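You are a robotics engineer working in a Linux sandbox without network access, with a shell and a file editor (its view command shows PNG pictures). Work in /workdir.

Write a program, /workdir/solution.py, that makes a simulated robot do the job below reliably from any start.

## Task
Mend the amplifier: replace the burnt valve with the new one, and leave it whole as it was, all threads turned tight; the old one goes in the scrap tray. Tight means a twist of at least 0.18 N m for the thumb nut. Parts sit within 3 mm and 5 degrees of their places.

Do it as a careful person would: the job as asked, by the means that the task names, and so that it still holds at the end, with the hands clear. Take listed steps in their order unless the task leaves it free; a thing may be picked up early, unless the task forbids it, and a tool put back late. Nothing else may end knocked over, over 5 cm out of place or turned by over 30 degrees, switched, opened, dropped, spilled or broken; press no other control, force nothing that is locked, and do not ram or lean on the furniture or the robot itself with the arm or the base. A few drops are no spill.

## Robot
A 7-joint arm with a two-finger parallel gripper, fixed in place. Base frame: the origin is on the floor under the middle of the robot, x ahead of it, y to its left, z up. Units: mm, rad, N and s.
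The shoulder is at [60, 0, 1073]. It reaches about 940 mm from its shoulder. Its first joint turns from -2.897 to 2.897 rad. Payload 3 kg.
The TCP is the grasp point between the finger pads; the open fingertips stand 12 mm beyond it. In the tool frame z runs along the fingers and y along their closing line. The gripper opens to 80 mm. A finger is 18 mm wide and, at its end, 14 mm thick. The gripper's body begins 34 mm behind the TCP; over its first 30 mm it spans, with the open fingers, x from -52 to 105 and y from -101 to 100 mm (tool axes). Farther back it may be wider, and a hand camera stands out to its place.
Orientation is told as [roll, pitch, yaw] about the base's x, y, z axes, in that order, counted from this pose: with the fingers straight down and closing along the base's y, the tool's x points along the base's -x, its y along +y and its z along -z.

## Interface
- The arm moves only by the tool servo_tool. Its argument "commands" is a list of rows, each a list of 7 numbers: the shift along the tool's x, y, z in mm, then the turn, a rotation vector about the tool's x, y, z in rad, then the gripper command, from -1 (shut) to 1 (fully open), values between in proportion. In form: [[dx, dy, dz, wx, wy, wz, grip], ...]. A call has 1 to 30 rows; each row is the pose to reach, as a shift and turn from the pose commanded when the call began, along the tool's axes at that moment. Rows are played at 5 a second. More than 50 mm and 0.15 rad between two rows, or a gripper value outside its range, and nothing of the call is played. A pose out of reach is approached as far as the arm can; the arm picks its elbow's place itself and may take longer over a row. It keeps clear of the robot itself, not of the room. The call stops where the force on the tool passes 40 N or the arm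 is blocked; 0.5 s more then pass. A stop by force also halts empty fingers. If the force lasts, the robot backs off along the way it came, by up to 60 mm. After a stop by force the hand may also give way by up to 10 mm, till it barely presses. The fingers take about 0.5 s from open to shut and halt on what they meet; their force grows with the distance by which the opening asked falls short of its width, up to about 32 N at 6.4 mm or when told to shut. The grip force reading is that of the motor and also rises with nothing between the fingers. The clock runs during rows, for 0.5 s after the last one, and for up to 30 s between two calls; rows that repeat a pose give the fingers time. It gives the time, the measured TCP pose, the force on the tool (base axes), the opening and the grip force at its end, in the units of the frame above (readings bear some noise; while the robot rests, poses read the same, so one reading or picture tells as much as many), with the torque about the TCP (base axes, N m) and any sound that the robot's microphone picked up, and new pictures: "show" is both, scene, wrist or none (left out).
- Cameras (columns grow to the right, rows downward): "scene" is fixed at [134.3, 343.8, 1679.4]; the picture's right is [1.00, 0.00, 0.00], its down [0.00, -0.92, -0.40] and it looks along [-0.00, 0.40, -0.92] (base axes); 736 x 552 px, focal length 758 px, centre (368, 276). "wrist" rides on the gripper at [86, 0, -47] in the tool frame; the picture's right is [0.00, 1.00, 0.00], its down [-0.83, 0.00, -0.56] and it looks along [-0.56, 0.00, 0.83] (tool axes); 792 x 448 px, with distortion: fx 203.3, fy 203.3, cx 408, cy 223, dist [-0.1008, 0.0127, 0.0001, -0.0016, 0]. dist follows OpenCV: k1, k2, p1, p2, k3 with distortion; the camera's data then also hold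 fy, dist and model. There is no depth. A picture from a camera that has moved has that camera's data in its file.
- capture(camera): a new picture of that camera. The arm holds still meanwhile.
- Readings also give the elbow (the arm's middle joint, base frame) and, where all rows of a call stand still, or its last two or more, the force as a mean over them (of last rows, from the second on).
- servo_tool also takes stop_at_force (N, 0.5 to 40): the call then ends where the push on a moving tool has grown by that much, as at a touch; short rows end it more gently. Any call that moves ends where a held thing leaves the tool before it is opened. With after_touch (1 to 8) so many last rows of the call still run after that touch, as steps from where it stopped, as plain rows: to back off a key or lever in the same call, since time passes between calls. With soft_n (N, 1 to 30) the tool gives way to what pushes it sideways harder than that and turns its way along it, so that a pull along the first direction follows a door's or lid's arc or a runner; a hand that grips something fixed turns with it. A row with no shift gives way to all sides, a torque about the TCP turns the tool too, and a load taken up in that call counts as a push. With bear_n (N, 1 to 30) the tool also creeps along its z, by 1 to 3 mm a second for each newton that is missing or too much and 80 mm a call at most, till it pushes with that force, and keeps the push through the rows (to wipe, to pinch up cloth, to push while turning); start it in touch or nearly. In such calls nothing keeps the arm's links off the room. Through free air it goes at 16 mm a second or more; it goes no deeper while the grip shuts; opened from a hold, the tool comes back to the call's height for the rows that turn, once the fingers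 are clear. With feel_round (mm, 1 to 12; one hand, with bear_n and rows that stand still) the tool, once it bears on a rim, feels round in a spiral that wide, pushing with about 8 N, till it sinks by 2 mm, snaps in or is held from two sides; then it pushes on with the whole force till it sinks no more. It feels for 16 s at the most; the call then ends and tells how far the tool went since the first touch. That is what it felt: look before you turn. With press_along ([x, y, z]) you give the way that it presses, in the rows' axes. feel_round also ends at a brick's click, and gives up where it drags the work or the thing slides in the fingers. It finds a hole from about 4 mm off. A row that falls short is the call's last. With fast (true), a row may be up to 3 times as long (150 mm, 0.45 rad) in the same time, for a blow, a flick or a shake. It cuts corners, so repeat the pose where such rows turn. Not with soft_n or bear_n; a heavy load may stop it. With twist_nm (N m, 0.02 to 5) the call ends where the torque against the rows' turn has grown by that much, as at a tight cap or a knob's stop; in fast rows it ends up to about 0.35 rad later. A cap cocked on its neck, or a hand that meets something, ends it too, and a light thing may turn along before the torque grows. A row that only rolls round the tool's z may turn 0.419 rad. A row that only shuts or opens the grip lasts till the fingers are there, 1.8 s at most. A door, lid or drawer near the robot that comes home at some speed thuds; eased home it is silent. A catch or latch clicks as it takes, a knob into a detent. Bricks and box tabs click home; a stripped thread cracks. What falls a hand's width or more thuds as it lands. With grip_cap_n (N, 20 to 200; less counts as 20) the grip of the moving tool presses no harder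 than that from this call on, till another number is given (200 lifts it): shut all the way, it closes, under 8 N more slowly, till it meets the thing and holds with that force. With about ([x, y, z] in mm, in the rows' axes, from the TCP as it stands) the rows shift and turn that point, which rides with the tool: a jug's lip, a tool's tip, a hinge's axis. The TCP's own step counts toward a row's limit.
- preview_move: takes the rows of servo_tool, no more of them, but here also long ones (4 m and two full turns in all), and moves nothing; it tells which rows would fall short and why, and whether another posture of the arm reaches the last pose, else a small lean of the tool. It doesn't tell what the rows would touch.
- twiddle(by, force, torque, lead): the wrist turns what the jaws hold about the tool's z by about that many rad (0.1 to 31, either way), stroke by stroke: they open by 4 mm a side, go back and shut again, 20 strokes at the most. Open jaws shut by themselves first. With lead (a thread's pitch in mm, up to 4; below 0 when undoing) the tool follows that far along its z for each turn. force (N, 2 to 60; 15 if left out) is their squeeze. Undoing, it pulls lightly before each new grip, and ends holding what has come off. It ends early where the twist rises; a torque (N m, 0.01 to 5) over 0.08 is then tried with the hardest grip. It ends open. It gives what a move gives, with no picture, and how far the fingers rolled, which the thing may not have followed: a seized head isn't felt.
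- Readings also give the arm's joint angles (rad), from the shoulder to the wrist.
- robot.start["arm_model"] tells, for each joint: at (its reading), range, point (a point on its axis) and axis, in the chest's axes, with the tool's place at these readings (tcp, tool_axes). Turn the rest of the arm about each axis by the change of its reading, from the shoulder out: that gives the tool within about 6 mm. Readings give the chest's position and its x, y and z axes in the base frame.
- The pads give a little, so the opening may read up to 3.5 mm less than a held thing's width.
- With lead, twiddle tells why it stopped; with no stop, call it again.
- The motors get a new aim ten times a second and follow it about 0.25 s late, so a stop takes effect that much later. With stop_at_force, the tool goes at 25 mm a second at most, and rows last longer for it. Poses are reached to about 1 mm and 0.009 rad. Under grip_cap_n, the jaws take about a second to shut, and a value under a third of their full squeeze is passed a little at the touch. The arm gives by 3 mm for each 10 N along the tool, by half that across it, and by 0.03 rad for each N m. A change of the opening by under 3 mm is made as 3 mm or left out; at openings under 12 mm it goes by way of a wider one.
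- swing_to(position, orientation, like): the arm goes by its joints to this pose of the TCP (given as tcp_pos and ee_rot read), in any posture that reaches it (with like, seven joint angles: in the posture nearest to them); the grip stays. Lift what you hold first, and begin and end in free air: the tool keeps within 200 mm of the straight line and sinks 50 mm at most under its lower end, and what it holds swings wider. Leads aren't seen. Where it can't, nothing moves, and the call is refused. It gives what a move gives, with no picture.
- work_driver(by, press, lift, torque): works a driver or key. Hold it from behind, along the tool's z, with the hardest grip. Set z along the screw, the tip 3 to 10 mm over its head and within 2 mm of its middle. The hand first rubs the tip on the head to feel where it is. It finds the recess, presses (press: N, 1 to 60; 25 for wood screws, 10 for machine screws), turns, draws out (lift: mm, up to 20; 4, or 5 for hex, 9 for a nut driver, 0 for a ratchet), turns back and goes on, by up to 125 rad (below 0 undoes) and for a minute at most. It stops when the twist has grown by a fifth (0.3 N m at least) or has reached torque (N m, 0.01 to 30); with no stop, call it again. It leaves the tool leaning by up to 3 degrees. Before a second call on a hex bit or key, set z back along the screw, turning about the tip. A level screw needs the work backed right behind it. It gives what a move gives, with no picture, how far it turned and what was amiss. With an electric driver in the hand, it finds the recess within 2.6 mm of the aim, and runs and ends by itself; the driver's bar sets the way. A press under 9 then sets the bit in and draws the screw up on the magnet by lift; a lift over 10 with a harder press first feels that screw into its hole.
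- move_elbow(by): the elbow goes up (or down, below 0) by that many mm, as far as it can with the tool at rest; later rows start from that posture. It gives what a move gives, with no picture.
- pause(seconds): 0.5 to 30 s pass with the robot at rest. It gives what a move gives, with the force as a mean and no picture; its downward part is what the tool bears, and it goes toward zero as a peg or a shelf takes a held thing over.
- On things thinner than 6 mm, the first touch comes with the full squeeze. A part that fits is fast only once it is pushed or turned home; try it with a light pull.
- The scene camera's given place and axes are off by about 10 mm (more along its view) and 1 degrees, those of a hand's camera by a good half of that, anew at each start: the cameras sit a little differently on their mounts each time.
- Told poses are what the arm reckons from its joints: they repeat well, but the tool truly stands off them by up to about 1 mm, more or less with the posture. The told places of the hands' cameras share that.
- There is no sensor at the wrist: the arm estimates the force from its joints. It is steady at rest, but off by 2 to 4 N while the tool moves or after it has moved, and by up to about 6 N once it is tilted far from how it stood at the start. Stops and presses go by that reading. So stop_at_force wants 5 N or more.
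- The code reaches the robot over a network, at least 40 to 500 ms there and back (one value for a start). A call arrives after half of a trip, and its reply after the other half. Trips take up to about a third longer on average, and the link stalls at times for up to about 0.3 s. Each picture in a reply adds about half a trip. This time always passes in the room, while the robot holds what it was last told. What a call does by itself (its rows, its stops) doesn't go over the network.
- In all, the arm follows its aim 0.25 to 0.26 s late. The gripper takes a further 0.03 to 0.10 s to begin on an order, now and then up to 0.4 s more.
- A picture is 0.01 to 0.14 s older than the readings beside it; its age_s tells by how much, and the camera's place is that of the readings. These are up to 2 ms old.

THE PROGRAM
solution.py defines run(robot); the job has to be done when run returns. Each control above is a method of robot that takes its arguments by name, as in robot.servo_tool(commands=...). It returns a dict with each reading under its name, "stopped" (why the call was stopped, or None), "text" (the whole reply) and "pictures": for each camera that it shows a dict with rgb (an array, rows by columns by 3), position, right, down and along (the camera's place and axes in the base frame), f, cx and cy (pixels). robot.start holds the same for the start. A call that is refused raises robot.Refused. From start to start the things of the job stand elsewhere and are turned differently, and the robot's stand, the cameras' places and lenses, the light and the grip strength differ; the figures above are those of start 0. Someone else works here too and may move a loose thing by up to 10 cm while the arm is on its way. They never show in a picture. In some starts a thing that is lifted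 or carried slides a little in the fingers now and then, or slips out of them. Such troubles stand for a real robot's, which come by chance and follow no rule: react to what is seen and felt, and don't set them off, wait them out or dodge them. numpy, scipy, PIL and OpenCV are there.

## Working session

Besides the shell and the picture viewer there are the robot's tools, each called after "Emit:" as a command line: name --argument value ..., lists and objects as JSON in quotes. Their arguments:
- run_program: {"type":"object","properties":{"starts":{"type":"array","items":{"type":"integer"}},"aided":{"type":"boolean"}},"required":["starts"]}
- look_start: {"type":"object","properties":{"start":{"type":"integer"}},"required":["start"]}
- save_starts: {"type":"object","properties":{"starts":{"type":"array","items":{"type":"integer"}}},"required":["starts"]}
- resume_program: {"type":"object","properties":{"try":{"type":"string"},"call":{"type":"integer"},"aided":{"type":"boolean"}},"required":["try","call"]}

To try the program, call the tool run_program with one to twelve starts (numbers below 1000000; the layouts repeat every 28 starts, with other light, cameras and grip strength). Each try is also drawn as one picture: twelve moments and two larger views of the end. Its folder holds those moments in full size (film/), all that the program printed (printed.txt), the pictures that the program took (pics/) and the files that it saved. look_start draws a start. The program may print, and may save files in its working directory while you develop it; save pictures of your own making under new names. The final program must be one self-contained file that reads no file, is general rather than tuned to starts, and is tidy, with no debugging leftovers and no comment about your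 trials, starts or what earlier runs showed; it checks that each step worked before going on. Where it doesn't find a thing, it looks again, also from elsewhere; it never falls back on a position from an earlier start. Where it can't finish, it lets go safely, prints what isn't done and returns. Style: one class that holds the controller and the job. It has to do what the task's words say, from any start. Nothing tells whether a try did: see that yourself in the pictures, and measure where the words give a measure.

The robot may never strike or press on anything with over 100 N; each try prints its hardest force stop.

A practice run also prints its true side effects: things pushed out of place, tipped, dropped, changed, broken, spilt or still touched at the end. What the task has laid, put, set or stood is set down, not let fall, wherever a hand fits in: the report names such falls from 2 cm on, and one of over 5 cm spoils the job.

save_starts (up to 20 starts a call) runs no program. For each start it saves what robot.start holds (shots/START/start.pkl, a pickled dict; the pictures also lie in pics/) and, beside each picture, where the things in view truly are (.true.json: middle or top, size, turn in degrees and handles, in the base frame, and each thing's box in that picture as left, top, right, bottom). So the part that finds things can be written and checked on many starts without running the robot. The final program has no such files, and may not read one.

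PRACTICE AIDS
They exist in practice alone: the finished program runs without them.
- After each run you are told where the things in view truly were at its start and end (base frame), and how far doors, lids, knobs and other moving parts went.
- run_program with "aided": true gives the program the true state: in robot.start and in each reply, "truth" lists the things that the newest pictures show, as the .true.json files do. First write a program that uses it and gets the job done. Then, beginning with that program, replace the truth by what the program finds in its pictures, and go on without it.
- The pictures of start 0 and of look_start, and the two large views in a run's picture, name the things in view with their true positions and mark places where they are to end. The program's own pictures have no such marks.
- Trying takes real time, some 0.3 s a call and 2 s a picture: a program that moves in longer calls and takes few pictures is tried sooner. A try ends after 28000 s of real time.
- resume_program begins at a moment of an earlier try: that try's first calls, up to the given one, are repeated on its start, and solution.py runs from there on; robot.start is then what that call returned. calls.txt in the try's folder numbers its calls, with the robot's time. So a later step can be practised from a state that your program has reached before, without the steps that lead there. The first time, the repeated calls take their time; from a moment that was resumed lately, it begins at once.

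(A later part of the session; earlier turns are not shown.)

```bash
cd /workdir; sed -n 1,400p dev/p3.py
```

```text
class Mender:
    """Controls the arm and does the job."""

    def __init__(self, robot):
        self.robot = robot
        self.reply = robot.start
        self.arm = robot.start['arm_model']
        self.limits = np.array(self.arm['range'])
        self.chest = shift(*robot.start['chest position']) @ np.block(
            [[np.array(robot.start['chest axes']).T, np.zeros((3, 1))], [np.zeros((1, 3)), 1]])
        self.frame = np.eye(4)             # the amplifier in the robot's base frame
        self.mount = np.eye(4)             # the hand camera's true pose, seen from its told pose
        self.bias = np.eye(4)              # the shift that makes what it shows agree with what the hand felt
        self.opening = 80.                 # the opening last asked of the jaws
        self.side = None                   # how the hand comes at the valve socket
        self.touches = 0                   # how often the fingers have centred on the screwed-on nut
        self.home = {}                     # the poses of cage and valve as the hand found them on the amplifier
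        self.where = {}                    # the poses of the things that are not in the hand
        self.lost = {'new valve', 'tray'}  # the things that have to be looked for
        self.mounted = {'nut', 'cage', 'burnt valve'}
        self.fitted = set()                # those of the mounted parts that were put on and checked
        self.scrapped = False              # whether the burnt valve lies in the tray
        self.snapped = False               # whether the valve was heard to snap home
        self.held = None                   # the name of the part in the hand
        self.in_hand = None                # its pose in the tool frame

    # ---- Readings

    @property
    def tool(self):
        pose = shift(*self.reply['tcp_pos'])
        pose[:3, :3] = Rotation.from_euler('xyz', self.reply['ee_rot']).as_matrix()
        return inv(self.frame) @ pose @ FINGERS_DOWN

    @property
    def load(self):
        """The pose of the part in the hand."""
        return self.tool @ self.in_hand

    @property
    def gripping(self):
        return self.reply['grip_width'] > self.opening + 1.8

    def view(self, picture, on_hand=True, of_load=False):
        told = shift(*picture['position'])
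        told[:3, :3] = Rotation.from_matrix(np.array([picture[k] for k in ('right', 'down', 'along')]).T).as_matrix()
        eye = inv(self.bias @ told @ self.mount if on_hand else told) @ self.frame
        hand = finger_blocks(self.reply['grip_width']) + [PALM]
        if self.held and not of_load:
            hand += placed(self.in_hand, PARTS[self.held].blocks)
        return SimpleNamespace(
            rgb=picture['rgb'].astype(np.float32), told=told, eye=eye,
            focal=np.array([picture['f'], picture.get('fy', picture['f'])]),
            centre=np.array([picture['cx'], picture['cy']]), dist=picture.get('dist', [0.] * 5),
            hand=placed(eye @ self.tool, hand) if on_hand else [])

    def look(self, camera='wrist', of_load=False):
        return self.view(self.robot.capture(camera=camera)['pictures'][camera], camera == 'wrist', of_load)

    # ---- The arm's kinematics

    def links(self, joints):
        """The tool's pose, and each joint's axis and a point on it."""
        pose, axes, points = inv(self.frame) @ self.chest, [], []
        for angle, at, axis, point in zip(joints, self.arm['at'], self.arm['axis'], self.arm['point']):
            axes.append(pose[:3, :3] @ axis)
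            points.append(carry(pose, point))
            step = turn(*np.multiply(axis, angle - at))
            step[:3, 3] = point - step[:3, :3] @ point
            pose = pose @ step
        tool = shift(*self.arm['tcp'])
        tool[:3, :3] = np.array(self.arm['tool_axes']).T
        return pose @ tool, np.array(axes), np.array(points)

    @property
    def shoulder(self):
        return carry(inv(self.frame) @ self.chest, self.arm['point'][0])

    def outward(self, x, y):
        """The direction from the shoulder to a place."""
        return math.atan2(y - self.shoulder[1], x - self.shoulder[0])

    def raised(self, pose, height):
        """A tool pose lifted to a height, and moved outward where the elbow could not fold enough."""
        lift = max(0, height - pose[2, 3])
        way = (carry(pose, (0, 0, -210)) - self.shoulder)[:2]
        return shift(*way / norm(way) * np.clip(370 - norm(way), 0, lift * .6), lift) @ pose

    def posture(self, goal, seed=None):
        """Joint angles that reach a pose well inside their ranges, or None."""
        middle, half = self.limits.mean(1), np.ptp(self.limits, axis=1) / 2
        x, y, _ = (self.frame @ goal)[:3, 3] - self.chest[:3, 3] - self.arm['point'][0]
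        wrists = [0] if goal[2, 2] < -.7 else [-1.8, 1.8]
        seeds = [[math.atan2(y, x), .3, 0, 1.9, wrist, .9, roll] for wrist in wrists for roll in (-2.7, -.8, 1.1)]
        best, least = None, np.inf
        for joints in np.array(seeds if seed is None else [seed], float):
            for step in range(45):
                tool, axes, points = self.links(joints)
                miss = np.r_[(goal - tool)[:3, 3] / 300, rotvec(goal @ inv(tool))]
                slope = np.vstack([np.cross(axes, tool[:3, 3] - points).T / 300, axes.T])
                inverse = slope.T @ inv(slope @ slope.T + 1e-3 * np.eye(6))
                strain = (joints - middle) / half
                relax = (-strain ** 9 * [1, 1, 1, 0, 1, 1, 1] - [0, 0, .4 * joints[2], 0, 0, 0, 0]) * .4 * (step < 36)
                change = inverse @ miss + relax - inverse @ (slope @ relax)
                joints = np.clip(joints + change / max(1, abs(change).max() / .4), *(self.limits + [.03, -.03]).T)
            cost = (strain ** 10).sum() + .1 * joints[2] ** 2
            if norm(miss) < .003 and cost < least:
                best, least = joints, cost
        return best

    def arm_points(self, joints):
        """Points on the forearm and wrist."""
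        tool, _, points = self.links(joints)
        spine = np.vstack([np.linspace(points[3], points[5], 8), np.linspace(points[5], carry(tool, (0, 0, -210)), 3)])
        ball = np.array([p for p in itertools.product((-1, 0, 1), repeat=3) if any(p)])
        return (spine[:, None] + 62 * ball / norm(ball, axis=1, keepdims=True)).reshape(-1, 3)

    def ease(self, pose):
        """How far the joints stay from their limits, and the elbow from lying over, on the way down to a pose.
        0 if the pose is out of reach."""
        hover = shift(z=45) @ pose
        joints = self.posture(hover)
        if joints is None:
            return 0.
        way = [self.posture(at, joints) for at in (pose, *(self.raised(hover, hover[2, 3] + z) for z in (60, 160)))]
        if any(q is None for q in way):
            return 0.
        way = np.array(way + [joints])
        return min(abs(way[..., None] - self.limits).min(), max(.01, 1 - abs(way[:, 2]).max()))

    def choose(self, options):
        """Of (score, tool poses, result) options, the result of the best that the arm reaches, at ease if it can."""
        ranked, strained = sorted(options, key=lambda option: -option[0]), None
        for _, poses, result in ranked[:30] + ranked[30::len(ranked) // 90 + 1]:
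            ease = min(map(self.ease, poses))
            if ease > .15:
                return result
            if ease and strained is None:
                strained = result
        return strained

    def obstacles(self, *ignored):
        """Boxes round all that stands on the bench and behind it."""
        behind = max([128.] + [max(corners(b)[:, 1]) + 5 for b in self.blocks_of('tray')])
        leaflet = block((-300, 900), (0, 200), (0, 310), shift(y=behind) @ turn(x=-.45))
        things = [b for name in self.where if name not in ignored for b in self.blocks_of(name)]
        return AMPLIFIER + [STUD, NEIGHBOURS, leaflet] + things

    def blocks_of(self, name):
        return placed(self.where[name], PARTS[name].blocks) if name in self.where else []

    # ---- Motion

    def play(self, rows, **options):
        """Plays rows of shifts and turns in the tool frame. Returns whether they ran to their end."""
        commands = [[*map(float, row), self.opening / 40 - 1] for row in rows]
        self.reply = self.robot.servo_tool(commands=commands, **options)
        self.snapped |= 'snap' in self.reply['text']
        return not self.reply['stopped']

    def jaws(self, opening):
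        self.opening = float(opening)
        self.play(np.zeros((2, 6)))

    def nudge(self, x=0., y=0., z=0., yaw=0., **options):
        """A small step from the commanded pose, along the amplifier's axes."""
        axes = self.tool[:3, :3].T
        return self.play([np.r_[axes @ (x, y, z), axes @ (0, 0, yaw)]], **options)

    def move(self, goal, step=30., **options):
        """Goes straight to a pose. Returns whether nothing stopped the arm."""
        for _ in range(8):
            way = inv(self.tool) @ goal
            way = np.r_[way[:3, 3], rotvec(way)]
            count = max(1, math.ceil(max(norm(way[:3]) / step, norm(way[3:]) / .14)))
            if not self.play([way * k / count for k in range(1, min(count, 30) + 1)], **options):
                return False
            if count <= 30:
                break
        return True

    def miss(self, goal):
        """How far the tool is from a pose, with a degree counted as a millimetre."""
        way = inv(self.tool) @ goal
        return max(norm(way[:3, 3]), math.degrees(norm(rotvec(way))))

    def arrive(self, goal, within=1.5):
        """Goes straight to a pose through free air and settles there."""
        for _ in range(4):
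            if self.miss(goal) < within or not self.move(goal):
                break
        self.check_grip()
        if self.miss(goal) > 4:
            raise RuntimeError('the arm could not reach its goal')

    def feel(self, goal, force=8., step=1.5):
        """Creeps to a pose. Returns whether something stopped the hand twice at the same place."""
        last = None
        for _ in range(5):
            if self.move(goal, step, stop_at_force=force):
                self.check_grip()
                return False
            self.check_grip()
            if last is not None and norm((self.tool - last)[:3, 3]) < 1:
                break
            last = self.tool
        return True

    def rise(self, height):
        if self.tool[2, 3] < height - 3:
            self.move(shift(z=height - self.tool[2, 3]) @ self.tool)
        self.check_grip()

    def swing(self, joints, goal=None):
        """Goes to a posture with all joints turning evenly, in legs that are short enough to keep to that way.
        Where the robot refuses a leg, the tool follows it in straight steps. A goal is the exact pose to end at."""
        start = np.array(self.reply['joint angles'])
        legs = math.ceil(abs((joints - start) * [1, 1, 1, 1, 1, 1, .4]).max() + 1e-6)
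        postures = np.linspace(start, joints, 4 * legs + 1)[1:]
        poses = np.array([self.links(posture)[0] for posture in postures])
        if goal is not None:
            poses[-1] = goal
        for like, steps in zip(postures[3::4], np.split(poses, legs)):
            end = self.frame @ steps[-1]
            try:
                self.reply = self.robot.swing_to(
                    position=end[:3, 3].tolist(), like=like.tolist(),
                    orientation=Rotation.from_matrix((end @ FINGERS_DOWN)[:3, :3]).as_euler('xyz').tolist())
            except self.robot.Refused:
                all(map(self.move, steps))
            self.check_grip()
            if self.miss(steps[-1]) > 10:
                raise RuntimeError('the arm was stopped on its way')

    def leave_mast(self):
        """Takes the forearm away from the robot's mast, if it is near. From behind the mast it comes over the top."""
        elbow, wrist = carry(self.frame, self.links(self.reply['joint angles'])[2])[[3, 5]] @ (1, 1j, 0)
        mast = (complex(*MAST) - elbow) * abs(wrist - elbow) / (wrist - elbow)  # along the forearm, and to its left
        if mast.real < 100 or mast.imag > 100:
            return
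        behind = mast.imag < 50
        self.move(shift(*self.shoulder) @ turn(z=.3 if behind else -.3) @ shift(*-self.shoulder) @ self.tool)
        if behind:
            aside = np.array(self.reply['joint angles']) + (.3, 0, 0, 0, 0, 0, 0)
            for joints in (aside, np.where((1, 0, 1, 0, 0, 0, 1), aside, (0, *UPRIGHT)), (1, *UPRIGHT), (1, *LOOKOUT)):
                self.swing(np.array(joints))

    def cross_to(self, goal, joints):
        """Goes up and swings over to above a pose, at the lowest height that clears everything.
        Returns whether there was such a way."""
        blocks, points = self.obstacles() + [BENCH], hand_points(self.reply['grip_width'])[::3]
        if self.held:
            points = np.vstack([points, carry(self.in_hand, skin(PARTS[self.held].blocks, 10))])
        lowest = min(self.tool[2, 3], goal[2, 3])
        ends = [(self.tool, self.reply['joint angles']), (goal, joints)]
        tops = list(ends)
        for height in np.arange(lowest, max(lowest + 1, CRUISE + 150), 25):
            for k, (pose, seed) in enumerate(ends):
                above = self.posture(self.raised(pose, height), seed)
                tops[k] = tops[k] if above is None else (self.raised(pose, height), above)
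            if any(clearance(np.vstack([carry(self.links(q)[0], points), self.arm_points(q)]), blocks) < 22
                   for q in np.linspace(tops[0][1], tops[1][1], 25)):
                continue
            gaps = [[clearance(carry(pose, points), blocks) for pose in np.linspace(end[0], top[0], 10)]
                    for end, top in zip(ends, tops)]
            if all(min(gap) > min(gap[0] - 3, 10) for gap in gaps):
                if self.miss(tops[0][0]) > 3:
                    self.move(tops[0][0])
                    self.check_grip()
                self.swing(tops[1][1], tops[1][0])
                return True
        return False

    def travel(self, goal, joints=None, within=1.5):
        """Goes to a pose from above, if need be by way of the middle of the bench."""
        joints = self.posture(goal, joints)
        if joints is None:
            raise RuntimeError('a pose is out of reach')
        if not self.cross_to(goal, joints):
            via = overhead(80, 0, CRUISE + 50, self.outward(80, 0))
            if not (self.cross_to(via, self.posture(via)) and self.cross_to(goal, joints)):
                raise RuntimeError('there is no free way to a pose')
        self.arrive(goal, within)

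    def look_from(self, x, y, z, yaw, tilt=0.):
        """A picture with the hand camera at that place, or None if it can't get there."""
        for change in (0, .5, -.5):
            goal = shift(x, y, z) @ overhead(0, 0, 0, yaw + change, tilt) @ shift(*np.negative(CAMERA_AT))
            gap = clearance(carry(goal, hand_points(self.opening)), self.obstacles())
            if gap > 15 and self.posture(goal) is not None:
                self.travel(goal)
                return self.look()
        return None

    def look_round(self, spots):
        return [view for view in (self.look_from(*spot) for spot in spots) if view]

    def look_at(self, name, place):
        """Up to two close pictures of a thing, from different sides."""
        yaws, views = self.outward(*place[:2]) + np.array([-.6, .6, -1.5, 1.5, -2.4, 2.4]), []
        for (height, aside), yaw in itertools.product(PARTS[name].standoffs, yaws):
            eye = place + (-aside * math.cos(yaw), -aside * math.sin(yaw), height)
            if len(views) < 2 and not hidden((place - eye)[None], placed(shift(*-eye), self.screens(name)), 0)[0]:
                views += self.look_round([(*eye, yaw)])
        return views

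    # ---- Finding the amplifier

    def spot_amplifier(self, view):
        """The amplifier's pose in the view's frame of reference, or None. It shows by its nut on the dark cage."""
        eye = inv(view.eye)[:3, 3]
        level = (inv(self.frame) @ self.chest)[2, 3] - 170
        reach = (eye[2] - level) * 1.6
        rgb, points, valid = ground_plan(view, level, [(c - reach, c + reach) for c in eye[:2]], 3)
        score, _ = match_plan(shade(rgb, YELLOW), valid, NUT.pattern, NUT.yaws, 3, .05)
        best, highest = None, .6
        for cell in peaks(score, 10, .25):
            poses = [shift(*eye + (points[cell] - eye) * scale) @ turn(z=yaw) @ shift(z=-CAGE_TOP - 12)
                     for scale in np.linspace(.7, 1.3, 19) for yaw in np.radians(range(0, 360, 5))]
            match = amplifier_likeness(view, poses)
            if match.max() > .4:
                pose = poses[match.argmax()]
                for _ in range(2):
                    x, share = fit_outlines([view], lambda x, v: v.eye @ pose @ shift(*x[:3]) @ turn(z=x[3]),
                                            AMPLIFIER_FACES, [30, 30, 60, .1], (12, 8, 4, 2), AMPLIFIER + CLOSED_CAGE)
                    pose = pose @ shift(*x[:3]) @ turn(z=x[3])
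                if share > highest and amplifier_likeness(view, [pose])[0] > .25:
                    best, highest = pose, share
        return best

    def sightings(self):
        """Yields poses of the amplifier in the base frame, as both cameras show it during a sweep of the arm."""
        self.leave_mast()
        for azimuth in (None, 1.4, .7, 0, -.7, -1.4):
            self.frame, self.where = np.eye(4), {}
            if azimuth is not None:
                self.rise(self.shoulder[2] + 50)
                self.swing(np.array((azimuth, *LOOKOUT)))
            poses = [self.spot_amplifier(self.look(camera)) for camera in ('scene', 'wrist')]
            yield from [pose for pose in poses if pose is not None]

    def find_amplifier(self):
        """Makes the amplifier the frame of reference."""
        self.side, self.bias, self.lost = None, np.eye(4), {'new valve', 'tray'}
        for self.frame in self.sightings():
            self.where = {name: SEATS[name] for name in self.mounted}
            view = self.look_from(*OVERVIEW)
            pose = view and self.spot_amplifier(view)
            if pose is not None and norm(pose[:3, 3]) < 120:
                self.frame = self.frame @ pose
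                if self.calibrate([view] + self.look_round(CALIBRATION_VIEWS)):
                    return self.plan_side()
        raise RuntimeError('the amplifier was not found')

    def calibrate(self, views):
        """Fits the amplifier's pose and the hand camera's mount to views from all round. Returns whether they agree."""
        share = 0
        for count, reaches in ((1, (20, 10)), (2, (10, 6)), (4, (5, 3, 2, 2))):
            x, share = fit_outlines(
                views, lambda x, v: inv(v.told @ self.mount @ motion(x)) @ self.frame @ shift(*x[6:9]) @ turn(z=x[9]),
                AMPLIFIER_FACES[:count], [5] * 3 + [.01] * 3 + [10] * 3 + [.05], reaches, AMPLIFIER + CLOSED_CAGE)
            self.mount, self.frame = self.mount @ motion(x), self.frame @ shift(*x[6:9]) @ turn(z=x[9])
        if share < .6 or len(views) < 5:
            self.mount = np.eye(4)
            return False
        for view in views:
            view.eye = inv(view.told @ self.mount) @ self.frame
        self.note_things(views[-2:])
        return True

    def correct(self, x=0., y=0., z=0.):
        """Shifts the frame, and with it all that the hand camera shows, to where the hand felt the amplifier."""
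        frame = self.frame @ shift(x, y, z)
        self.bias, self.frame = frame @ inv(self.frame) @ self.bias, frame

    def plan_side(self):
        """Chooses the direction from which the hand takes a valve in the socket."""
        best = -np.inf
        blocks = self.obstacles(*self.mounted) + [BENCH]
        for azimuth in np.radians([-35, -42, -50, -57, -87, -92]):
            seat = SOCKET @ turn(z=azimuth + math.pi)
            goal = seat @ VALVE_HOLD
            joints = self.posture(goal)
            if joints is None or self.posture(shift(z=130) @ goal @ shift(z=-60), joints) is None:
                continue
            hand = np.vstack([carry(goal @ shift(z=-back), hand_points(34)) for back in (0, 30, 60)])
            arm = np.vstack([self.arm_points(joints), carry(shift(*-60 * goal[:3, 2]), self.arm_points(joints))])
            gap = min(clearance(hand, blocks), clearance(arm, blocks) - 5)
            score = min(gap, 5) + 20 * min(.4, abs(joints[:, None] - self.limits).min())
            if gap > 1 and score > best:
                best, self.side = score, SimpleNamespace(seat=seat, joints=joints, points=np.vstack([hand, arm]))
        if self.side is None:
            raise RuntimeError('the valve socket is out of reach')

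    # ---- Finding loose things

    def screens(self, name):
        """The boxes that may hide a thing."""
```

```bash
cd /workdir; sed -n 400,760p dev/p3.py
```

```text
        """The boxes that may hide a thing."""
        return AMPLIFIER + (self.blocks_of('cage') if name != 'cage' else [])

    def shelves(self, name):
        """The boxes on whose tops a thing may rest."""
        if name == 'nut':
            return [BENCH, CHASSIS] + self.blocks_of('cage') + self.blocks_of('holder') + self.blocks_of('tray')[:1]
        near = PARTS[name] is VALVE and name in self.where and clearance(self.where[name][None, :3, 3], [CHASSIS]) < 40
        return [BENCH, CHASSIS] if near else [BENCH]

    def refine(self, name, pose, views, reaches=(4, 3, 2), perched=False):
        """Fits a thing's place and yaw to the views, and its height and tilt if it may be perched on something.
        Returns its pose and how well it fits."""
        part, pivot = PARTS[name], middle(name, pose)
        is_round = name not in ('cage', 'tray', 'holder') and abs(pose[2, 2]) > .99
        rise, tilt = (10, .1) if perched else (.3, 1e-6)

        def moved(x):
            return shift(*pivot + x[:3]) @ turn(*x[3:]) @ shift(*-pivot) @ pose

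        x, share = fit_outlines(views, lambda x, view: view.eye @ moved(x), part.faces,
                                [5, 5, rise, tilt, tilt, 1e-6 if is_round else .4 if part is NUT else .15], reaches,
                                placed(inv(pose), self.screens(name)) + part.core)
        return moved(x), share

    def orient_nut(self, guess, views):
        """Tells in which way a roughly found nut lies. Returns its pose and how well it fits."""
        x, y, z = middle('nut', self.refine('nut', guess, views, (10, 5, 3))[0])
        places = [carry(view.eye, [(x, y, z)]) for view in views]
        views = [view for view, place in zip(views, places) if in_frame(view, project(view, place))[0]
                 and not hidden(place, view.hand + placed(view.eye, self.screens('nut')), 0)[0]]
        fits = [(guess, 0.)]
        for tilt, height in NUT_RESTS if views else []:
            for yaw in np.radians(range(0, 360, 45)) if 0 < tilt < math.pi else [0]:
                pose = shift(x, y, guess[2, 3] + height) @ turn(z=yaw) @ turn(y=tilt) @ NUT.rest
                pose, share = self.refine('nut', pose, views, (6, 3, 2))
                fits.append((pose, share * np.mean([likeness(view, pose, nut_solids(view.eye @ pose), YELLOW)
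                                                    for view in views]).clip(0) ** 2))
        return max(fits, key=lambda fit: fit[1])

    def examine(self, name, guess, views, view):
        """Fits a thing, roughly found in one of the views, to them all. Returns its pose and how well it fits."""
        if name == 'nut':
            return self.orient_nut(guess, views)
        if PARTS[name] is not VALVE:
            return self.refine(name, guess, views, (10, 5, 3, 2))
        guess = search_outlines(views, guess, jiggles(shift(*carry(guess, (0, 0, 30)))) @ guess, VALVE.faces,
                                placed(inv(guess), self.screens(name)) + VALVE.core)
        pose, share = self.refine(name, guess, views, (3, 2))
        return pose, 1.25 * share * ((brownness(view, pose) > 1.4) == (name == 'burnt valve'))

    def spot(self, name, views, area=SEARCH_AREA):
        """The pose of a loose thing within an area, or None if the views don't show it."""
        part, best, highest = PARTS[name], None, .3
        guesses = [(self.where[name], .45, view) for view in views[:1] if part is VALVE and name in self.where]
        for view, shelf in itertools.product(views, self.shelves(name)):
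            rgb, points, valid = ground_plan(view, corners(shelf)[:, 2].max() + part.level, area, 2)
            screens = placed(view.eye, self.screens(name))
            valid &= ~hidden(carry(view.eye, points.reshape(-1, 3)), screens, 0).reshape(valid.shape)
            borne = (abs(carry(inv(shelf.pose), points))[..., :2] < shelf.half[:2]).all(-1)
            if (valid & borne).sum() < 100:
                continue
            score, yaws = match_plan(shade(rgb, part.tint), valid, part.pattern, part.yaws, 2, .08)
            guesses += [(shift(*points[cell]) @ turn(z=yaws[cell]) @ part.rest, score[cell], view)
                        for cell in peaks(score * borne, 3, .3)]
        for guess, promise, view in guesses:
            pose, fit = self.examine(name, guess, views, view)
            if fit * promise > highest:
                best, highest = pose, fit * promise
        if name == 'cage' and best is not None and best[:3, 0] @ self.where[name][:3, 0] < 0:
            return best @ turn(z=math.pi)
        return best

    def note(self, name, pose):
        if pose is not None:
            self.where[name] = pose
            self.lost.discard(name)

    def note_things(self, views):
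        """Brings the places of the loose things up to date, as far as the views show them."""
        for name in PARTS:
            if name != self.held and name not in self.mounted and not (name == 'burnt valve' and self.scrapped):
                self.note(name, self.spot(name, views))

    def survey(self):
        self.note_things(self.look_round(BENCH_VIEWS))

    def guesses(self, name):
        """Yields where a thing may be: where it was, then where it shows in views from more and more sides."""
        yield self.where.get(name)
        views = []
        for spots in [BENCH_VIEWS] + [[spot] for spot in SPARE_VIEWS]:
            views = views[-1:] + self.look_round(spots)
            yield self.spot(name, views)

    def locate(self, name):
        """Finds a loose thing and measures its pose from near by. Returns the views that show it."""
        for pose in self.guesses(name):
            for _ in range(3):
                if pose is None:
                    break
                place = middle(name, pose)
                views = self.look_at(name, place)
                pose = self.spot(name, views, [(c - 150, c + 150) for c in place[:2]])
                self.note(name, pose)
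                if pose is not None and norm(middle(name, pose) - place) < 30:
                    return views
        raise RuntimeError(f'the {name} was not found')

    def spot_on_seat(self, name):
        """The pose of a thing that sits on its seat, perhaps high and askew, or None if it doesn't show there."""
        part, random, fits = PARTS[name], np.random.default_rng(0), []
        views = self.look_round([OVERVIEW] + CALIBRATION_VIEWS[:3])
        for pose in [SEATS[name]] * 6:
            for size in (1, .5, .25):
                steps = random.normal(0, np.multiply(size, (4, 4, 10, .12, .12, .07)), (3000, 6))
                pivot = part.blocks[-1].pose
                trials = pose @ pivot @ np.array([motion(step) for step in steps]) @ inv(pivot)
                pose = search_outlines(views, pose, trials, part.faces, placed(inv(pose), self.screens(name)))
            fits.append(self.refine(name, pose, views, perched=True))
        pose, share = max(fits, key=lambda fit: fit[1])
        aside = norm((middle(name, pose) - middle(name, SEATS[name]))[:2])
        return pose if share > .5 and aside < part.blocks[-1].half[0] / 2 else None

    def search(self):
        """Finds a lost thing. One that slipped over its seat may have stayed there."""
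        name = min(self.lost)
        if name != 'nut':
            self.mounted.discard(name)
        if name in SEATS and name in self.where and norm((self.where[name] - SEATS[name])[:2, 3]) < 25:
            self.note(name, self.spot_on_seat(name))
            if name not in self.lost:
                return self.mounted.add(name)
        self.locate(name)

    def confirm(self, name, views=()):
        """Checks in a new picture that a thing is still where it was, and measures it again."""
        view = self.look()
        pose, share = self.refine(name, self.where[name], [view], (8, 4, 2))
        if share < .35 or norm((pose - self.where[name])[:2, 3]) > 7:
            self.lost.add(name)
            raise RuntimeError(f'the {name} is no longer where it was')
        self.where[name], _ = self.refine(name, self.where[name], [*views, view])

    # ---- Taking and laying down

    def check_grip(self):
        if self.held and not self.gripping:
            name, self.held = self.held, None
            self.where[name] = shift(z=-self.load[2, 3]) @ self.load
            self.lost.add(name)
            raise RuntimeError(f'the {name} slipped out of the fingers')

    def note_held(self, name, in_hand):
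        self.held, self.in_hand = name, in_hand
        self.mounted.discard(name)
        self.fitted.discard(name)
        del self.where[name]

    def shut_on(self, name, opening=None):
        self.jaws(opening or PARTS[name].grip)
        if not self.gripping or self.reply['grip_width'] > self.opening + 11:
            self.lost.add(name)
            raise RuntimeError(f'the fingers missed the {name}')
        self.note_held(name, between_pads(inv(self.tool) @ self.where[name]))

    def let_go(self, opening):
        self.where[self.held], self.held = self.load, None
        self.jaws(opening)

    def measure_load(self):
        """Measures how the part sits between the fingers: as it did before, or slid and turned."""
        def fit(guess, reaches):
            x, share = fit_outlines([view], lambda x, v: v.eye @ self.tool @ motion(x) @ guess, faces,
                                    [3, 1, 3, .01, .05, .02], reaches, core)
            pose = between_pads(motion(x) @ guess)
            length = sum(outline(view, view.eye @ self.tool @ pose, solid, core)[3].sum() for solid, _ in faces)
            return pose, (share - .5) * length

        view, faces, core = self.look(of_load=True), HELD_FACES[self.held], PARTS[self.held].core
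        steps, fits = jiggles(self.tool @ turn(x=math.pi / 2), 1.5), []
        for slide in SLIDES[self.held]:
            guess = self.tool @ slide @ self.in_hand
            fits.append(fit(inv(self.tool) @ search_outlines([view], guess, steps @ guess, faces, core), (4, 3, 2)))
        slid, better = max(fits, key=lambda found: found[1])
        pose, evidence = fit(self.in_hand, (10, 6, 3, 2, 2))
        self.in_hand = slid if better > evidence + 3 else pose

    def descend_on(self, name, hold, opening, views=()):
        """Brings the open fingers round a thing, after a last look from just above it."""
        self.jaws(opening)
        self.travel(shift(z=45) @ self.where[name] @ hold)
        self.confirm(name, views)
        goal = self.where[name] @ hold
        self.arrive(shift(z=32) @ goal, .5)
        if self.feel(goal, step=3) and self.tool[2, 3] > goal[2, 3] + 4:
            raise RuntimeError(f'something is in the way of the fingers at the {name}')
        self.arrive(shift(z=max(0, self.tool[2, 3] - goal[2, 3])) @ goal, .6)

    def lay_down(self, goal, opening, slack=26):
        """From above a tool pose, lowers the held part till it rests, lets go and rises.
        A part that has slid in the fingers touches early, by the slack at most."""
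        name = self.held
        if not (self.feel(shift(z=12) @ goal, step=4) or self.feel(shift(z=-12) @ goal, 7)):
            raise RuntimeError(f'nothing bears the {name}')
        early = self.tool[2, 3] - goal[2, 3]
        if early > slack:
            raise RuntimeError(f'something is in the way of the {name}')
        self.let_go(opening)
        self.where[name] = shift(z=-early) @ self.where[name]
        self.rise(self.tool[2, 3] + 45)

    def work_room(self):
        """Points in the space that the hand and the arm need at the socket and at the tray."""
        return np.vstack([self.side.points, carry(self.where['tray'], TRAY_ROOM)])

    def park(self):
        """Sets the nut or the cage on a free part of the bench, as nearly upright as the hand can tilt it.
        A nut that is held by its faces needs room for the hand at right angles, too."""
        part = PARTS[self.held]
        tilt = np.clip(upright_tilt(self.in_hand), *TILT_RANGE)
        body = carry(overhead(0, 0, 0, 0, tilt) @ self.in_hand, skin(part.blocks, 10))
        offset = (*-body.mean(0)[:2], -body[:, 2].min())
        holds = [overhead(*offset, 0, t) for t in (tilt, *(TILT_RANGE if tilt in TILT_RANGE else [0]))]
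        if self.reply['grip_width'] < part.grip:
            holds += [overhead(*offset, yaw, TILT_RANGE[1]) for yaw in (-math.pi / 2, math.pi / 2)]
        points = np.vstack([body + offset] + [carry(hold, hand_points(part.loose)[::3]) for hold in holds])
        blocks, needed, options = self.obstacles(), self.work_room(), []
        wanted = carry(self.where['new valve'], VALVE_ROOM)
        for x, y, yaw in itertools.product(*(range(*span, 20) for span in FREE_BENCH), np.arange(4) * math.pi / 2):
            spot = shift(x, y) @ turn(z=yaw)
            there = placed(spot @ holds[0] @ self.in_hand, part.blocks)
            edge = leeway(corners(there[0]), FREE_BENCH)
            if edge < 0 or clearance(corners(there[0]), blocks) < 12:
                continue
            gap = min(clearance(carry(spot, points), blocks), clearance(needed, there))
            if gap > 8:
                score = 2 * min(gap, 20) + 2 * min(clearance(wanted, there), 15) + min(edge, 45)
                score -= math.dist((x, y), part.berth) / 20 + norm(rotvec(spot @ holds[0] @ inv(self.tool)))
                options.append((score, [spot @ hold for hold in holds], spot @ holds[0]))
        goal = self.choose(options)
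        if goal is None:
            raise RuntimeError(f'there is no room for the {self.held}')
        self.travel(shift(z=45) @ goal, within=.8)
        self.lay_down(goal, part.loose, 12 if part is NUT else 26)

    def peck(self, goals, clear, depth):
        """Lowers the held part toward one tool pose after another, till it comes within a depth of one.
        Returns that pose, or None."""
        for goal in goals:
            self.arrive(shift(z=clear) @ goal, .35)
            self.feel(goal, 7)
            if self.tool[2, 3] < goal[2, 3] + depth:
                return goal
            self.rise(goal[2, 3] + clear + 3)
        return None

    # ---- The nut

    def over_stud(self, height):
        """The tool's pose over the stud, with the wrist in the middle of its range."""
        return overhead(0, 0, height, self.outward(0, 0) + .3)

    def twiddle(self, **options):
        """Turns the nut stroke by stroke. Returns why that stopped, and how far the fingers rolled."""
        self.reply = self.robot.twiddle(**options)
        self.opening = NUT.grip if self.reply['grip_width'] < 30 else NUT.loose
        return self.reply['stopped'] or '', abs(self.reply['fingers rolled'])

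    def unwind(self, goal):
        """Rolls the open hand round the nut to a pose, the way round that the wrist has room for."""
        self.move(self.tool @ turn(z=(self.limits[6].mean() - self.reply['joint angles'][6]) / 2))
        self.arrive(goal, .6)

    def nut_lifts(self):
        """Whether a light pull raises the nut. If so, the fingers keep it."""
        start = self.tool
        self.jaws(NUT.grip)
        if self.gripping and not self.feel(shift(z=8) @ start, 7, 1) and self.reply['force'][2] > -5:
            return True
        self.jaws(NUT.loose)
        self.arrive(start, .6)
        return False

    def feel_height(self):
        """Sets the frame's height by a touch of the open fingertips on the cage."""
        if not self.feel(shift(z=-12) @ self.tool, 7, .8):
            raise RuntimeError('the fingertips do not meet the cage')
        self.correct(z=self.tool[2, 3] - CAGE_TOP - FINGERTIP)
        self.arrive(self.over_stud(CAGE_TOP + NUT_HOLD), .6)

    def unscrew_nut(self):
        self.descend_on('nut', inv(self.where['nut']) @ self.over_stud(CAGE_TOP + NUT_HOLD), NUT.loose + 4)
        if not self.touches:
            self.feel_height()
        risen = 0
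        for _ in range(8):
            stop, rolled = self.twiddle(by=-10.5, force=20, lead=-THREAD_PITCH, **({'torque': .6} if risen < 1 else {}))
            if 'come off' in stop:
                break
            self.touches += 1
            self.correct(*self.tool[:2, 3] / self.touches)
            risen = min(THREAD_LENGTH, risen + rolled * THREAD_PITCH / math.tau)
            self.unwind(self.over_stud(CAGE_TOP + NUT_HOLD + risen))
            if (stop or risen == THREAD_LENGTH) and self.nut_lifts():
                break
        else:
            raise RuntimeError('the nut does not come off')
        self.note_held('nut', FINGERS_DOWN @ shift(z=-NUT_HOLD))
        self.rise(CAGE_TOP + 50)
        self.park()

    def nut_hold(self):
        """The hold on the loose nut from which the hand can set it most nearly upright, or None if there is no room.
        A hold across its faces comes last: it only serves to move the nut elsewhere."""
        nut, blocks, points, options = self.where['nut'], self.obstacles('nut'), hand_points(NUT.loose), []
        foot = shift(*middle('nut', nut)[:2], carry(nut, np.vstack([KNURL, COLLAR]))[:, 2].min())
        for (hold, cost), yaw in itertools.product(NUT_HOLDS, np.radians(range(0, 360, 15))):
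            goal = foot @ turn(z=yaw + math.atan2(nut[1, 2], nut[0, 2])) @ hold
            skew, needed = abs(goal[:3, 1] @ nut[:3, 2]), upright_tilt(inv(goal) @ nut)
            effort = 90 * (skew + abs(needed - np.clip(needed, *TILT_RANGE))) + 30 * (abs(needed) > .1)
            cost += effort if skew < MOST_SKEW else 400 - 50 * skew
            gap = clearance(carry(goal, points), blocks)
            if gap > 1:
                options.append((min(gap, 20) - cost - norm(rotvec(inv(self.tool) @ goal)), [goal], inv(nut) @ goal))
        return self.choose(options)

    def take_nut(self):
        views, hold = self.locate('nut'), self.nut_hold()
        if hold is None:
            raise RuntimeError('the fingers have no room round the nut')
        self.descend_on('nut', hold, NUT.loose, views)
        self.jaws(NUT.grip)
        crosswise = abs(hold[2, 1]) > MOST_SKEW or not self.gripping
        if crosswise:
            self.where['nut'] = self.tool @ FINGERS_DOWN @ shift(z=-NUT_HOLD)
        self.shut_on('nut', NUT.grip if self.gripping else 12)
        self.rise(self.tool[2, 3] + 30)
        if crosswise:
            self.park()

    def start_nut(self):
        """Lowers the held nut over the stud onto the start of its thread."""
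        self.travel(self.over_stud(CAGE_TOP + 45))
        self.measure_load()
        if abs(upright_tilt(self.in_hand)) > .15:
            raise RuntimeError('the nut sits askew in the fingers')
        x, _, z = self.in_hand[:3, 3]
        rings = [(r * math.cos(a), r * math.sin(a)) for r in (1.3, 2.6) for a in np.arange(0, math.tau, 1.4 / r)]
        goals = [self.over_stud(CAGE_TOP) @ shift(dx - x, dy, -z) for dx, dy in [(0, 0)] + rings]
        if self.peck(goals, 17, THREAD_LENGTH + 3) is None:
            raise RuntimeError('the nut does not go over the stud')
        self.where['nut'], self.held = SEATS['nut'], None
        self.mounted.add('nut')

    def stroke(self):
        """Turns the wrist clockwise in small steps. Returns the twist that it meets, smoothed."""
        twists = []
        for _ in range(20):
            self.nudge(yaw=-.04)
            twists.append(self.reply['moment'][2])
```

```bash
cd /workdir; sed -n 760,1110p dev/p3.py
```

```text
            twists.append(self.reply['moment'][2])
        return np.convolve(twists[4:], np.ones(4) / 4, 'valid')

    def tighten_nut(self):
        """Turns the nut with the full grip. Returns whether it bore well over the twist that counts as tight."""
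        start = self.over_stud(CAGE_TOP + NUT_HOLD) @ turn(z=-.4)
        self.jaws(NUT.loose)
        self.unwind(start)
        idle = self.stroke().mean()
        for _ in range(3):
            self.arrive(start, .5)
            self.jaws(0)
            twist = self.stroke().max() - idle
            self.jaws(NUT.loose)
            if twist > TIGHT + .08:
                return True
        return False

    def fit_nut(self):
        self.start_nut()
        turned = 0.
        for _ in range(10):
            stop, rolled = self.twiddle(by=12.5, force=15, lead=THREAD_PITCH, torque=.22)
            turned += rolled
            if stop and self.tighten_nut():
                if turned < .6 * THREAD_ANGLE:
                    raise RuntimeError('the nut jams before it is down')
                self.fitted.add('nut')
                return self.rise(CRUISE)
            if turned > 2 * THREAD_ANGLE:
                break
            self.unwind(self.over_stud(CAGE_TOP + NUT_HOLD + 1))
        raise RuntimeError('the nut does not come tight')

    # ---- The cage

    def take_cage(self):
        mounted = 'cage' in self.mounted
        views = () if mounted else self.locate('cage')
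        blocks, options = self.obstacles('cage'), []
        for yaw in (math.pi, 0):
            hold = overhead(0, 0, CAGE_HOLD, yaw)
            goal = self.where['cage'] @ hold
            gap = clearance(carry(goal, hand_points(CAGE.loose)), blocks)
            if gap > 0:
                cost = -yaw if mounted else norm(rotvec(inv(self.tool) @ goal))
                options.append((min(gap, 10) - cost, [goal, SEATS['cage'] @ hold], hold))
        hold = self.choose(options)
        if hold is None:
            raise RuntimeError('the fingers have no room round the cage')
        self.descend_on('cage', hold, CAGE.loose, views)
        self.shut_on('cage')
        self.measure_load()
        x, y, z = self.load[:3, 3]
        self.home.setdefault('cage', shift(x, y / 2, z))
        self.move(self.tool @ shift(z=-20), 5)
        self.move(self.tool @ shift(z=-115 if mounted else -10))
        self.check_grip()

    def settle_cage(self, goal):
        """Wiggles the cage under a light push till it drops between its tabs. Returns whether it is down."""
        for size in (.8, 1.4, 2., 2.8):
            if self.tool[2, 3] > goal[2, 3] + 1.5:
                self.move(shift(z=self.tool[2, 3] - goal[2, 3]) @ goal)
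                self.play([(0, size * math.sin(k * math.tau / 6), 0, 0, 0, size * .012 * math.sin(k * math.tau / 30))
                           for k in range(1, 31)], bear_n=5)
        return self.tool[2, 3] <= goal[2, 3] + 1.5

    def fit_cage(self):
        self.measure_load()
        self.travel(shift(z=135) @ self.home['cage'] @ inv(self.in_hand))
        self.measure_load()
        goal = self.home['cage'] @ inv(self.in_hand)
        self.arrive(shift(z=115) @ goal, .5)
        if self.feel(shift(z=20) @ goal, step=4):
            raise RuntimeError('the cage does not go over the valves')
        goal = self.peck([shift(dx, 0, -4) @ goal for dx in (0, 1.5, -1.5, 3, -3)], 22, 11)
        if goal is None or not self.settle_cage(shift(z=4) @ goal):
            raise RuntimeError('the cage does not sit down')
        self.let_go(CAGE.loose)
        self.mounted.add('cage')
        self.fitted.add('cage')
        self.rise(CAGE_TOP + 50)

    def cage_in_way(self):
        """Whether the cage stands where the hand or the arm has yet to work on the valves."""
        return 'new valve' not in self.fitted and clearance(self.work_room(), self.blocks_of('cage')) < 2

    # ---- The valves

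    def pull_valve(self):
        name, = self.mounted
        self.survey()
        if self.cage_in_way():
            return
        self.jaws(34)
        self.travel(self.side.seat @ VALVE_HOLD @ shift(z=-55), self.side.joints)
        view = self.look()
        self.where[name], share = self.refine(name, self.side.seat, [view], (5, 3, 2))
        if share < .3 or name == 'burnt valve' and brownness(view, self.where[name]) < 1.15:
            self.lost.add(name)
            raise RuntimeError(f'the {name} does not show in its socket')
        goal = self.where[name] @ VALVE_HOLD
        self.arrive(goal @ shift(z=-30), .5)
        self.feel(goal, step=3)
        self.arrive(goal, .5)
        self.shut_on(name)
        self.measure_load()
        seat = self.home.setdefault('valve', shift(*(self.load - self.side.seat)[:3, 3]) @ self.side.seat)
        self.move(shift(z=25) @ self.tool, 2)
        self.rise(self.tool[2, 3] + 80)
        if self.load[2, 3] < seat[2, 3] + 20:
            raise RuntimeError(f'the {name} does not come out')

    def in_tray(self):
        x, y, _ = middle('burnt valve', inv(self.where['tray']) @ self.where['burnt valve'])
        return abs(x) < 60 and abs(y) < 45

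    def scrap_valve(self):
        """Lays the held valve in the tray."""
        if 'tray' in self.lost:
            self.locate('tray')
        self.measure_load()
        blocks, walls, options = self.obstacles(), self.blocks_of('tray')[1:], []
        hand, valve = hand_points(42), skin(VALVE.blocks, 8)
        yaws = np.radians([0, 25, 155, 180, 205, 335])
        for x, y, yaw, dip in itertools.product((-15, -5, 5, 15), (-12, 0, 12), yaws, (0, .07)):
            pose = self.where['tray'] @ lying(x, y, 4, yaw) @ shift(z=11) @ turn(y=-dip) @ shift(z=-11)
            goal = pose @ inv(self.in_hand)
            gap = min(clearance(carry(shift(z=2) @ goal, hand), blocks) + 3, clearance(carry(pose, valve), walls))
            if gap - 10 * dip > 2:
                options.append((gap - 10 * dip, [goal], goal))
        goal = self.choose(options)
        if goal is None:
            return self.lay_valve()
        self.travel(shift(z=45) @ goal, within=.8)
        self.confirm('tray')
        self.lay_down(goal, 42, 12)
        self.confirm('tray')
        self.scrapped = self.in_tray()

    def valve_hold(self, name, holds, least):
        """The best of (hold, cost) pairs for a lying valve that scores at least so much, and its opening; or None."""
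        blocks, options = self.obstacles(name), []
        for opening in (36, 44):
            points = hand_points(opening)
            for hold, cost in holds:
                goal = self.where[name] @ hold
                gap = min(clearance(carry(goal, points), blocks), opening / 2 - 14)
                if gap > least:
                    options.append((gap - cost, [goal], (hold, opening)))
        return self.choose(options)

    def take_valve(self):
        """Takes a lying valve near its dome, with the camera on the dome's side, as the socket needs it.
        Where there is no room for that, it makes room."""
        name = 'new valve' if self.scrapped else 'burnt valve'
        views = self.locate(name)
        self.note_things(views)
        self.scrapped = self.scrapped or self.in_tray()
        if name == 'burnt valve' and self.scrapped or self.cage_in_way():
            return None
        for holds, least, finish in ((READY_HOLDS, 2.5, self.lift_valve), (LIFTING_HOLDS, 1.5, self.lay_valve),
                                     (CROWN_HOLDS, 1, self.slide_valve)):
            choice = self.valve_hold(name, holds, least)
            if choice:
                self.descend_on(name, *choice, views)
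                self.shut_on(name)
                return finish()
            if holds is LIFTING_HOLDS and clearance(carry(self.where[name], VALVE_ROOM), self.blocks_of('cage')) < 5:
                return self.take_cage()
        raise RuntimeError(f'the fingers have no room round the {name}')

    def lift_valve(self):
        self.rise(self.tool[2, 3] + 30)
        self.measure_load()

    def lay_valve(self):
        """Lays the held valve on a free part of the bench. If it has swung in the fingers, its foot touches first,
        and the hand comes down in an arc round the foot, so that the bench levels it."""
        blocks, valve, options = self.obstacles(), skin(VALVE.blocks, 10), []
        across, _, along = self.in_hand[:3, 2]
        swing = max(0, math.atan2(-along, abs(across)) - .45)
        level = inv(turn(y=-math.copysign(swing, across)) @ self.in_hand)
        arc = [shift(*(turn(y=-angle) @ level - level)[:3, 3]) @ level for angle in (1.1, .8, .5, .2) if swing]
        holds = arc[:1] + [level, VALVE_HOLD]
        hands = np.vstack([carry(hold, hand_points(44)[::3]) for hold in holds])
        for x, y, yaw in itertools.product(*(range(*span, 15) for span in FREE_BENCH), np.radians(range(0, 360, 45))):
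            pose = lying(x, y, 0, yaw)
            edge = leeway(carry(pose, valve), FREE_BENCH)
            if edge > 10 and clearance(carry(pose, valve), blocks) > 22:
                gap = min(clearance(carry(pose, hands), blocks), 12)
                cost = norm((pose - self.load)[:3, 3]) / 30 + norm(rotvec(inv(self.load) @ pose)) - min(edge, 50) / 5
                if gap > 4:
                    options.append((gap - cost, [pose @ hold for hold in holds], pose))
        pose = self.choose(options)
        if pose is None:
            raise RuntimeError(f'there is no room for the {self.held}')
        self.rise(self.tool[2, 3] + 20)
        self.travel(shift(z=45) @ pose @ holds[0], within=.8)
        for hold in arc:
            self.feel(pose @ hold, 15, 3)
        self.in_hand = inv(level)
        self.lay_down(pose @ level, 44)

    def slide_valve(self):
        """Slides the held valve over the bench or the deck to where the fingers can get round it."""
        blocks, area, options = self.obstacles(), DECK_AREA if self.load[2, 3] > DECK else FREE_BENCH, []
        valve = carry(self.load, skin(VALVE.blocks, 6))
        points = np.vstack([valve, carry(self.tool, hand_points(28))])
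        least, edge = min(clearance(points, blocks) - .5, 2), min(leeway(valve, area) - 1, 10)
        hands = [carry(self.load @ valve_grip(at, flip=flip), hand_points(44)) for at in (40, 65) for flip in (0, 1)]
        for angle in np.radians(range(0, 360, 15)):
            for length in (3, *range(10, 130, 10)):
                way = np.array([math.cos(angle), math.sin(angle), 0]) * length
                if clearance(points + way, blocks) < least or leeway(valve + way, area) < edge:
                    break
                gap, goal = max(clearance(hand + way, blocks) for hand in hands), shift(*way) @ self.tool
                options.append((min(gap, 9) - length / 30, [goal], goal))
        goal = self.choose(options)
        if goal is not None:
            self.feel(goal, 20, 3)
        self.let_go(36)
        self.rise(self.tool[2, 3] + 45)

    def valve_suits_socket(self):
        """Whether the valve is so held that the hand has room at the socket."""
        goal = self.home['valve'] @ inv(self.in_hand)
        return goal[2, 0] > .9 and clearance(carry(goal, hand_points(28)), self.obstacles()) > -2

    def push_valve(self):
        """Pushes down in small steps till the valve snaps home. Returns whether it did."""
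        lowest = self.tool[2, 3] - 12
        for _ in range(25):
            if self.snapped or self.reply['force'][2] > 30 or self.tool[2, 3] < lowest:
                break
            self.nudge(z=-1.2)
        return self.snapped

    def fit_valve(self):
        """Plugs the held valve in. If the grip can't drive it home, the fingertips press on its dome."""
        seat, self.snapped = self.home['valve'], False
        self.travel(shift(z=75) @ seat @ inv(self.in_hand), self.side.joints)
        self.measure_load()
        if not self.valve_suits_socket():
            raise RuntimeError('the valve has shifted too far in the fingers')
        offsets = [(0, 0), (2, 0), (-2, 0), (0, 2), (0, -2), (4, 0), (-4, 0), (2, 2), (2, -2), (-2, 2), (-2, -2)]
        if self.peck([seat @ shift(dx, dy) @ inv(self.in_hand) for dx, dy in offsets], 17, 8) is None:
            raise RuntimeError('the valve does not go into the socket')
        if not self.push_valve() and self.reply['force'][2] < 6:
            raise RuntimeError('the valve does not meet the socket')
        self.let_go(34)
        self.mounted.add('new valve')
        self.where['new valve'] = seat
        self.move(self.tool @ shift(z=-55), 10)
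        if not self.snapped:
            dome = overhead(*seat[:2, 3], seat[2, 3] + 103, self.outward(*seat[:2, 3]))
            self.jaws(0)
            self.travel(shift(z=35) @ dome, within=.5)
            self.feel(dome, 7)
            self.push_valve()
            self.rise(dome[2, 3] + 35)
        if not self.snapped:
            raise RuntimeError('the valve does not snap home')
        self.fitted.add('new valve')

    # ---- The job

    def put_down(self):
        return self.lay_valve() if PARTS[self.held] is VALVE else self.park()

    def next_step(self):
        """The step that the state of things calls for; None once the job is done."""
        if self.side is None:
            return self.find_amplifier
        nut_astray = 'nut' in self.where and 'nut' not in self.mounted and self.where['nut'][2, 3] > DECK - 10
        if self.held == 'burnt valve':
            return self.scrap_valve
        if self.held == 'new valve':
            return self.fit_valve if self.valve_suits_socket() else self.put_down
        if self.held == 'cage':
            return self.fit_cage if 'new valve' in self.fitted and not nut_astray else self.put_down
        if self.held == 'nut':
            square = abs(upright_tilt(self.in_hand)) < .1 and self.opening == NUT.grip
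            return self.fit_nut if square and 'cage' in self.fitted else self.put_down
        if self.lost:
            return self.search
        to_take_off = self.mounted - self.fitted
        if 'nut' in to_take_off:
            return self.unscrew_nut
        if nut_astray:
            return self.take_cage if 'cage' in self.mounted and self.nut_hold() is None else self.take_nut
        if 'cage' in to_take_off or self.cage_in_way():
            return self.take_cage
        if to_take_off:
            return self.pull_valve
        steps = {'new valve': self.take_valve, 'cage': self.take_cage, 'nut': self.take_nut}
        return next((step for name, step in steps.items() if name not in self.fitted), None)

    def get_clear(self):
        if not self.held and self.reply['grip_width'] > 15:
            self.jaws(min(80, max(self.opening, self.reply['grip_width'] + 8)))
        if self.side:
            self.move(self.raised(self.tool, min(self.tool[2, 3] + 110, CRUISE)), 10)
        self.check_grip()

    def recover(self):
        """Gets the hand clear and looks round again. A part that gave trouble is put down, to be taken afresh."""
        self.get_clear()
        if not self.side or 'nut' in self.mounted and not self.touches:
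            return self.find_amplifier()
        if self.held:
            self.measure_load()
            if self.held != 'burnt valve' and not self.attempt(self.put_down):
                self.get_clear()
        self.survey()

    def attempt(self, step):
        """Takes a step. Returns whether it worked."""
        try:
            step()
            return True
        except (RuntimeError, ValueError, self.robot.Refused) as trouble:
            print(f'Trouble: {trouble}.')
            return False

    def mend(self):
        troubles = 0
        for _ in range(70):
            step = self.next_step()
            if step is None:
                return
            if not self.attempt(step):
                troubles += 1
                if troubles > 12:
                    break
                self.attempt(self.recover)
        if self.held:
            self.attempt(self.put_down)
        self.attempt(self.get_clear)
        undone = [f'the {name} is not fitted' for name in ('new valve', 'cage', 'nut') if name not in self.fitted]
        print('Not done:', ', '.join(['the burnt valve is not in the tray'] * (not self.scrapped) + undone))


def run(robot):
    Mender(robot).mend()
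```

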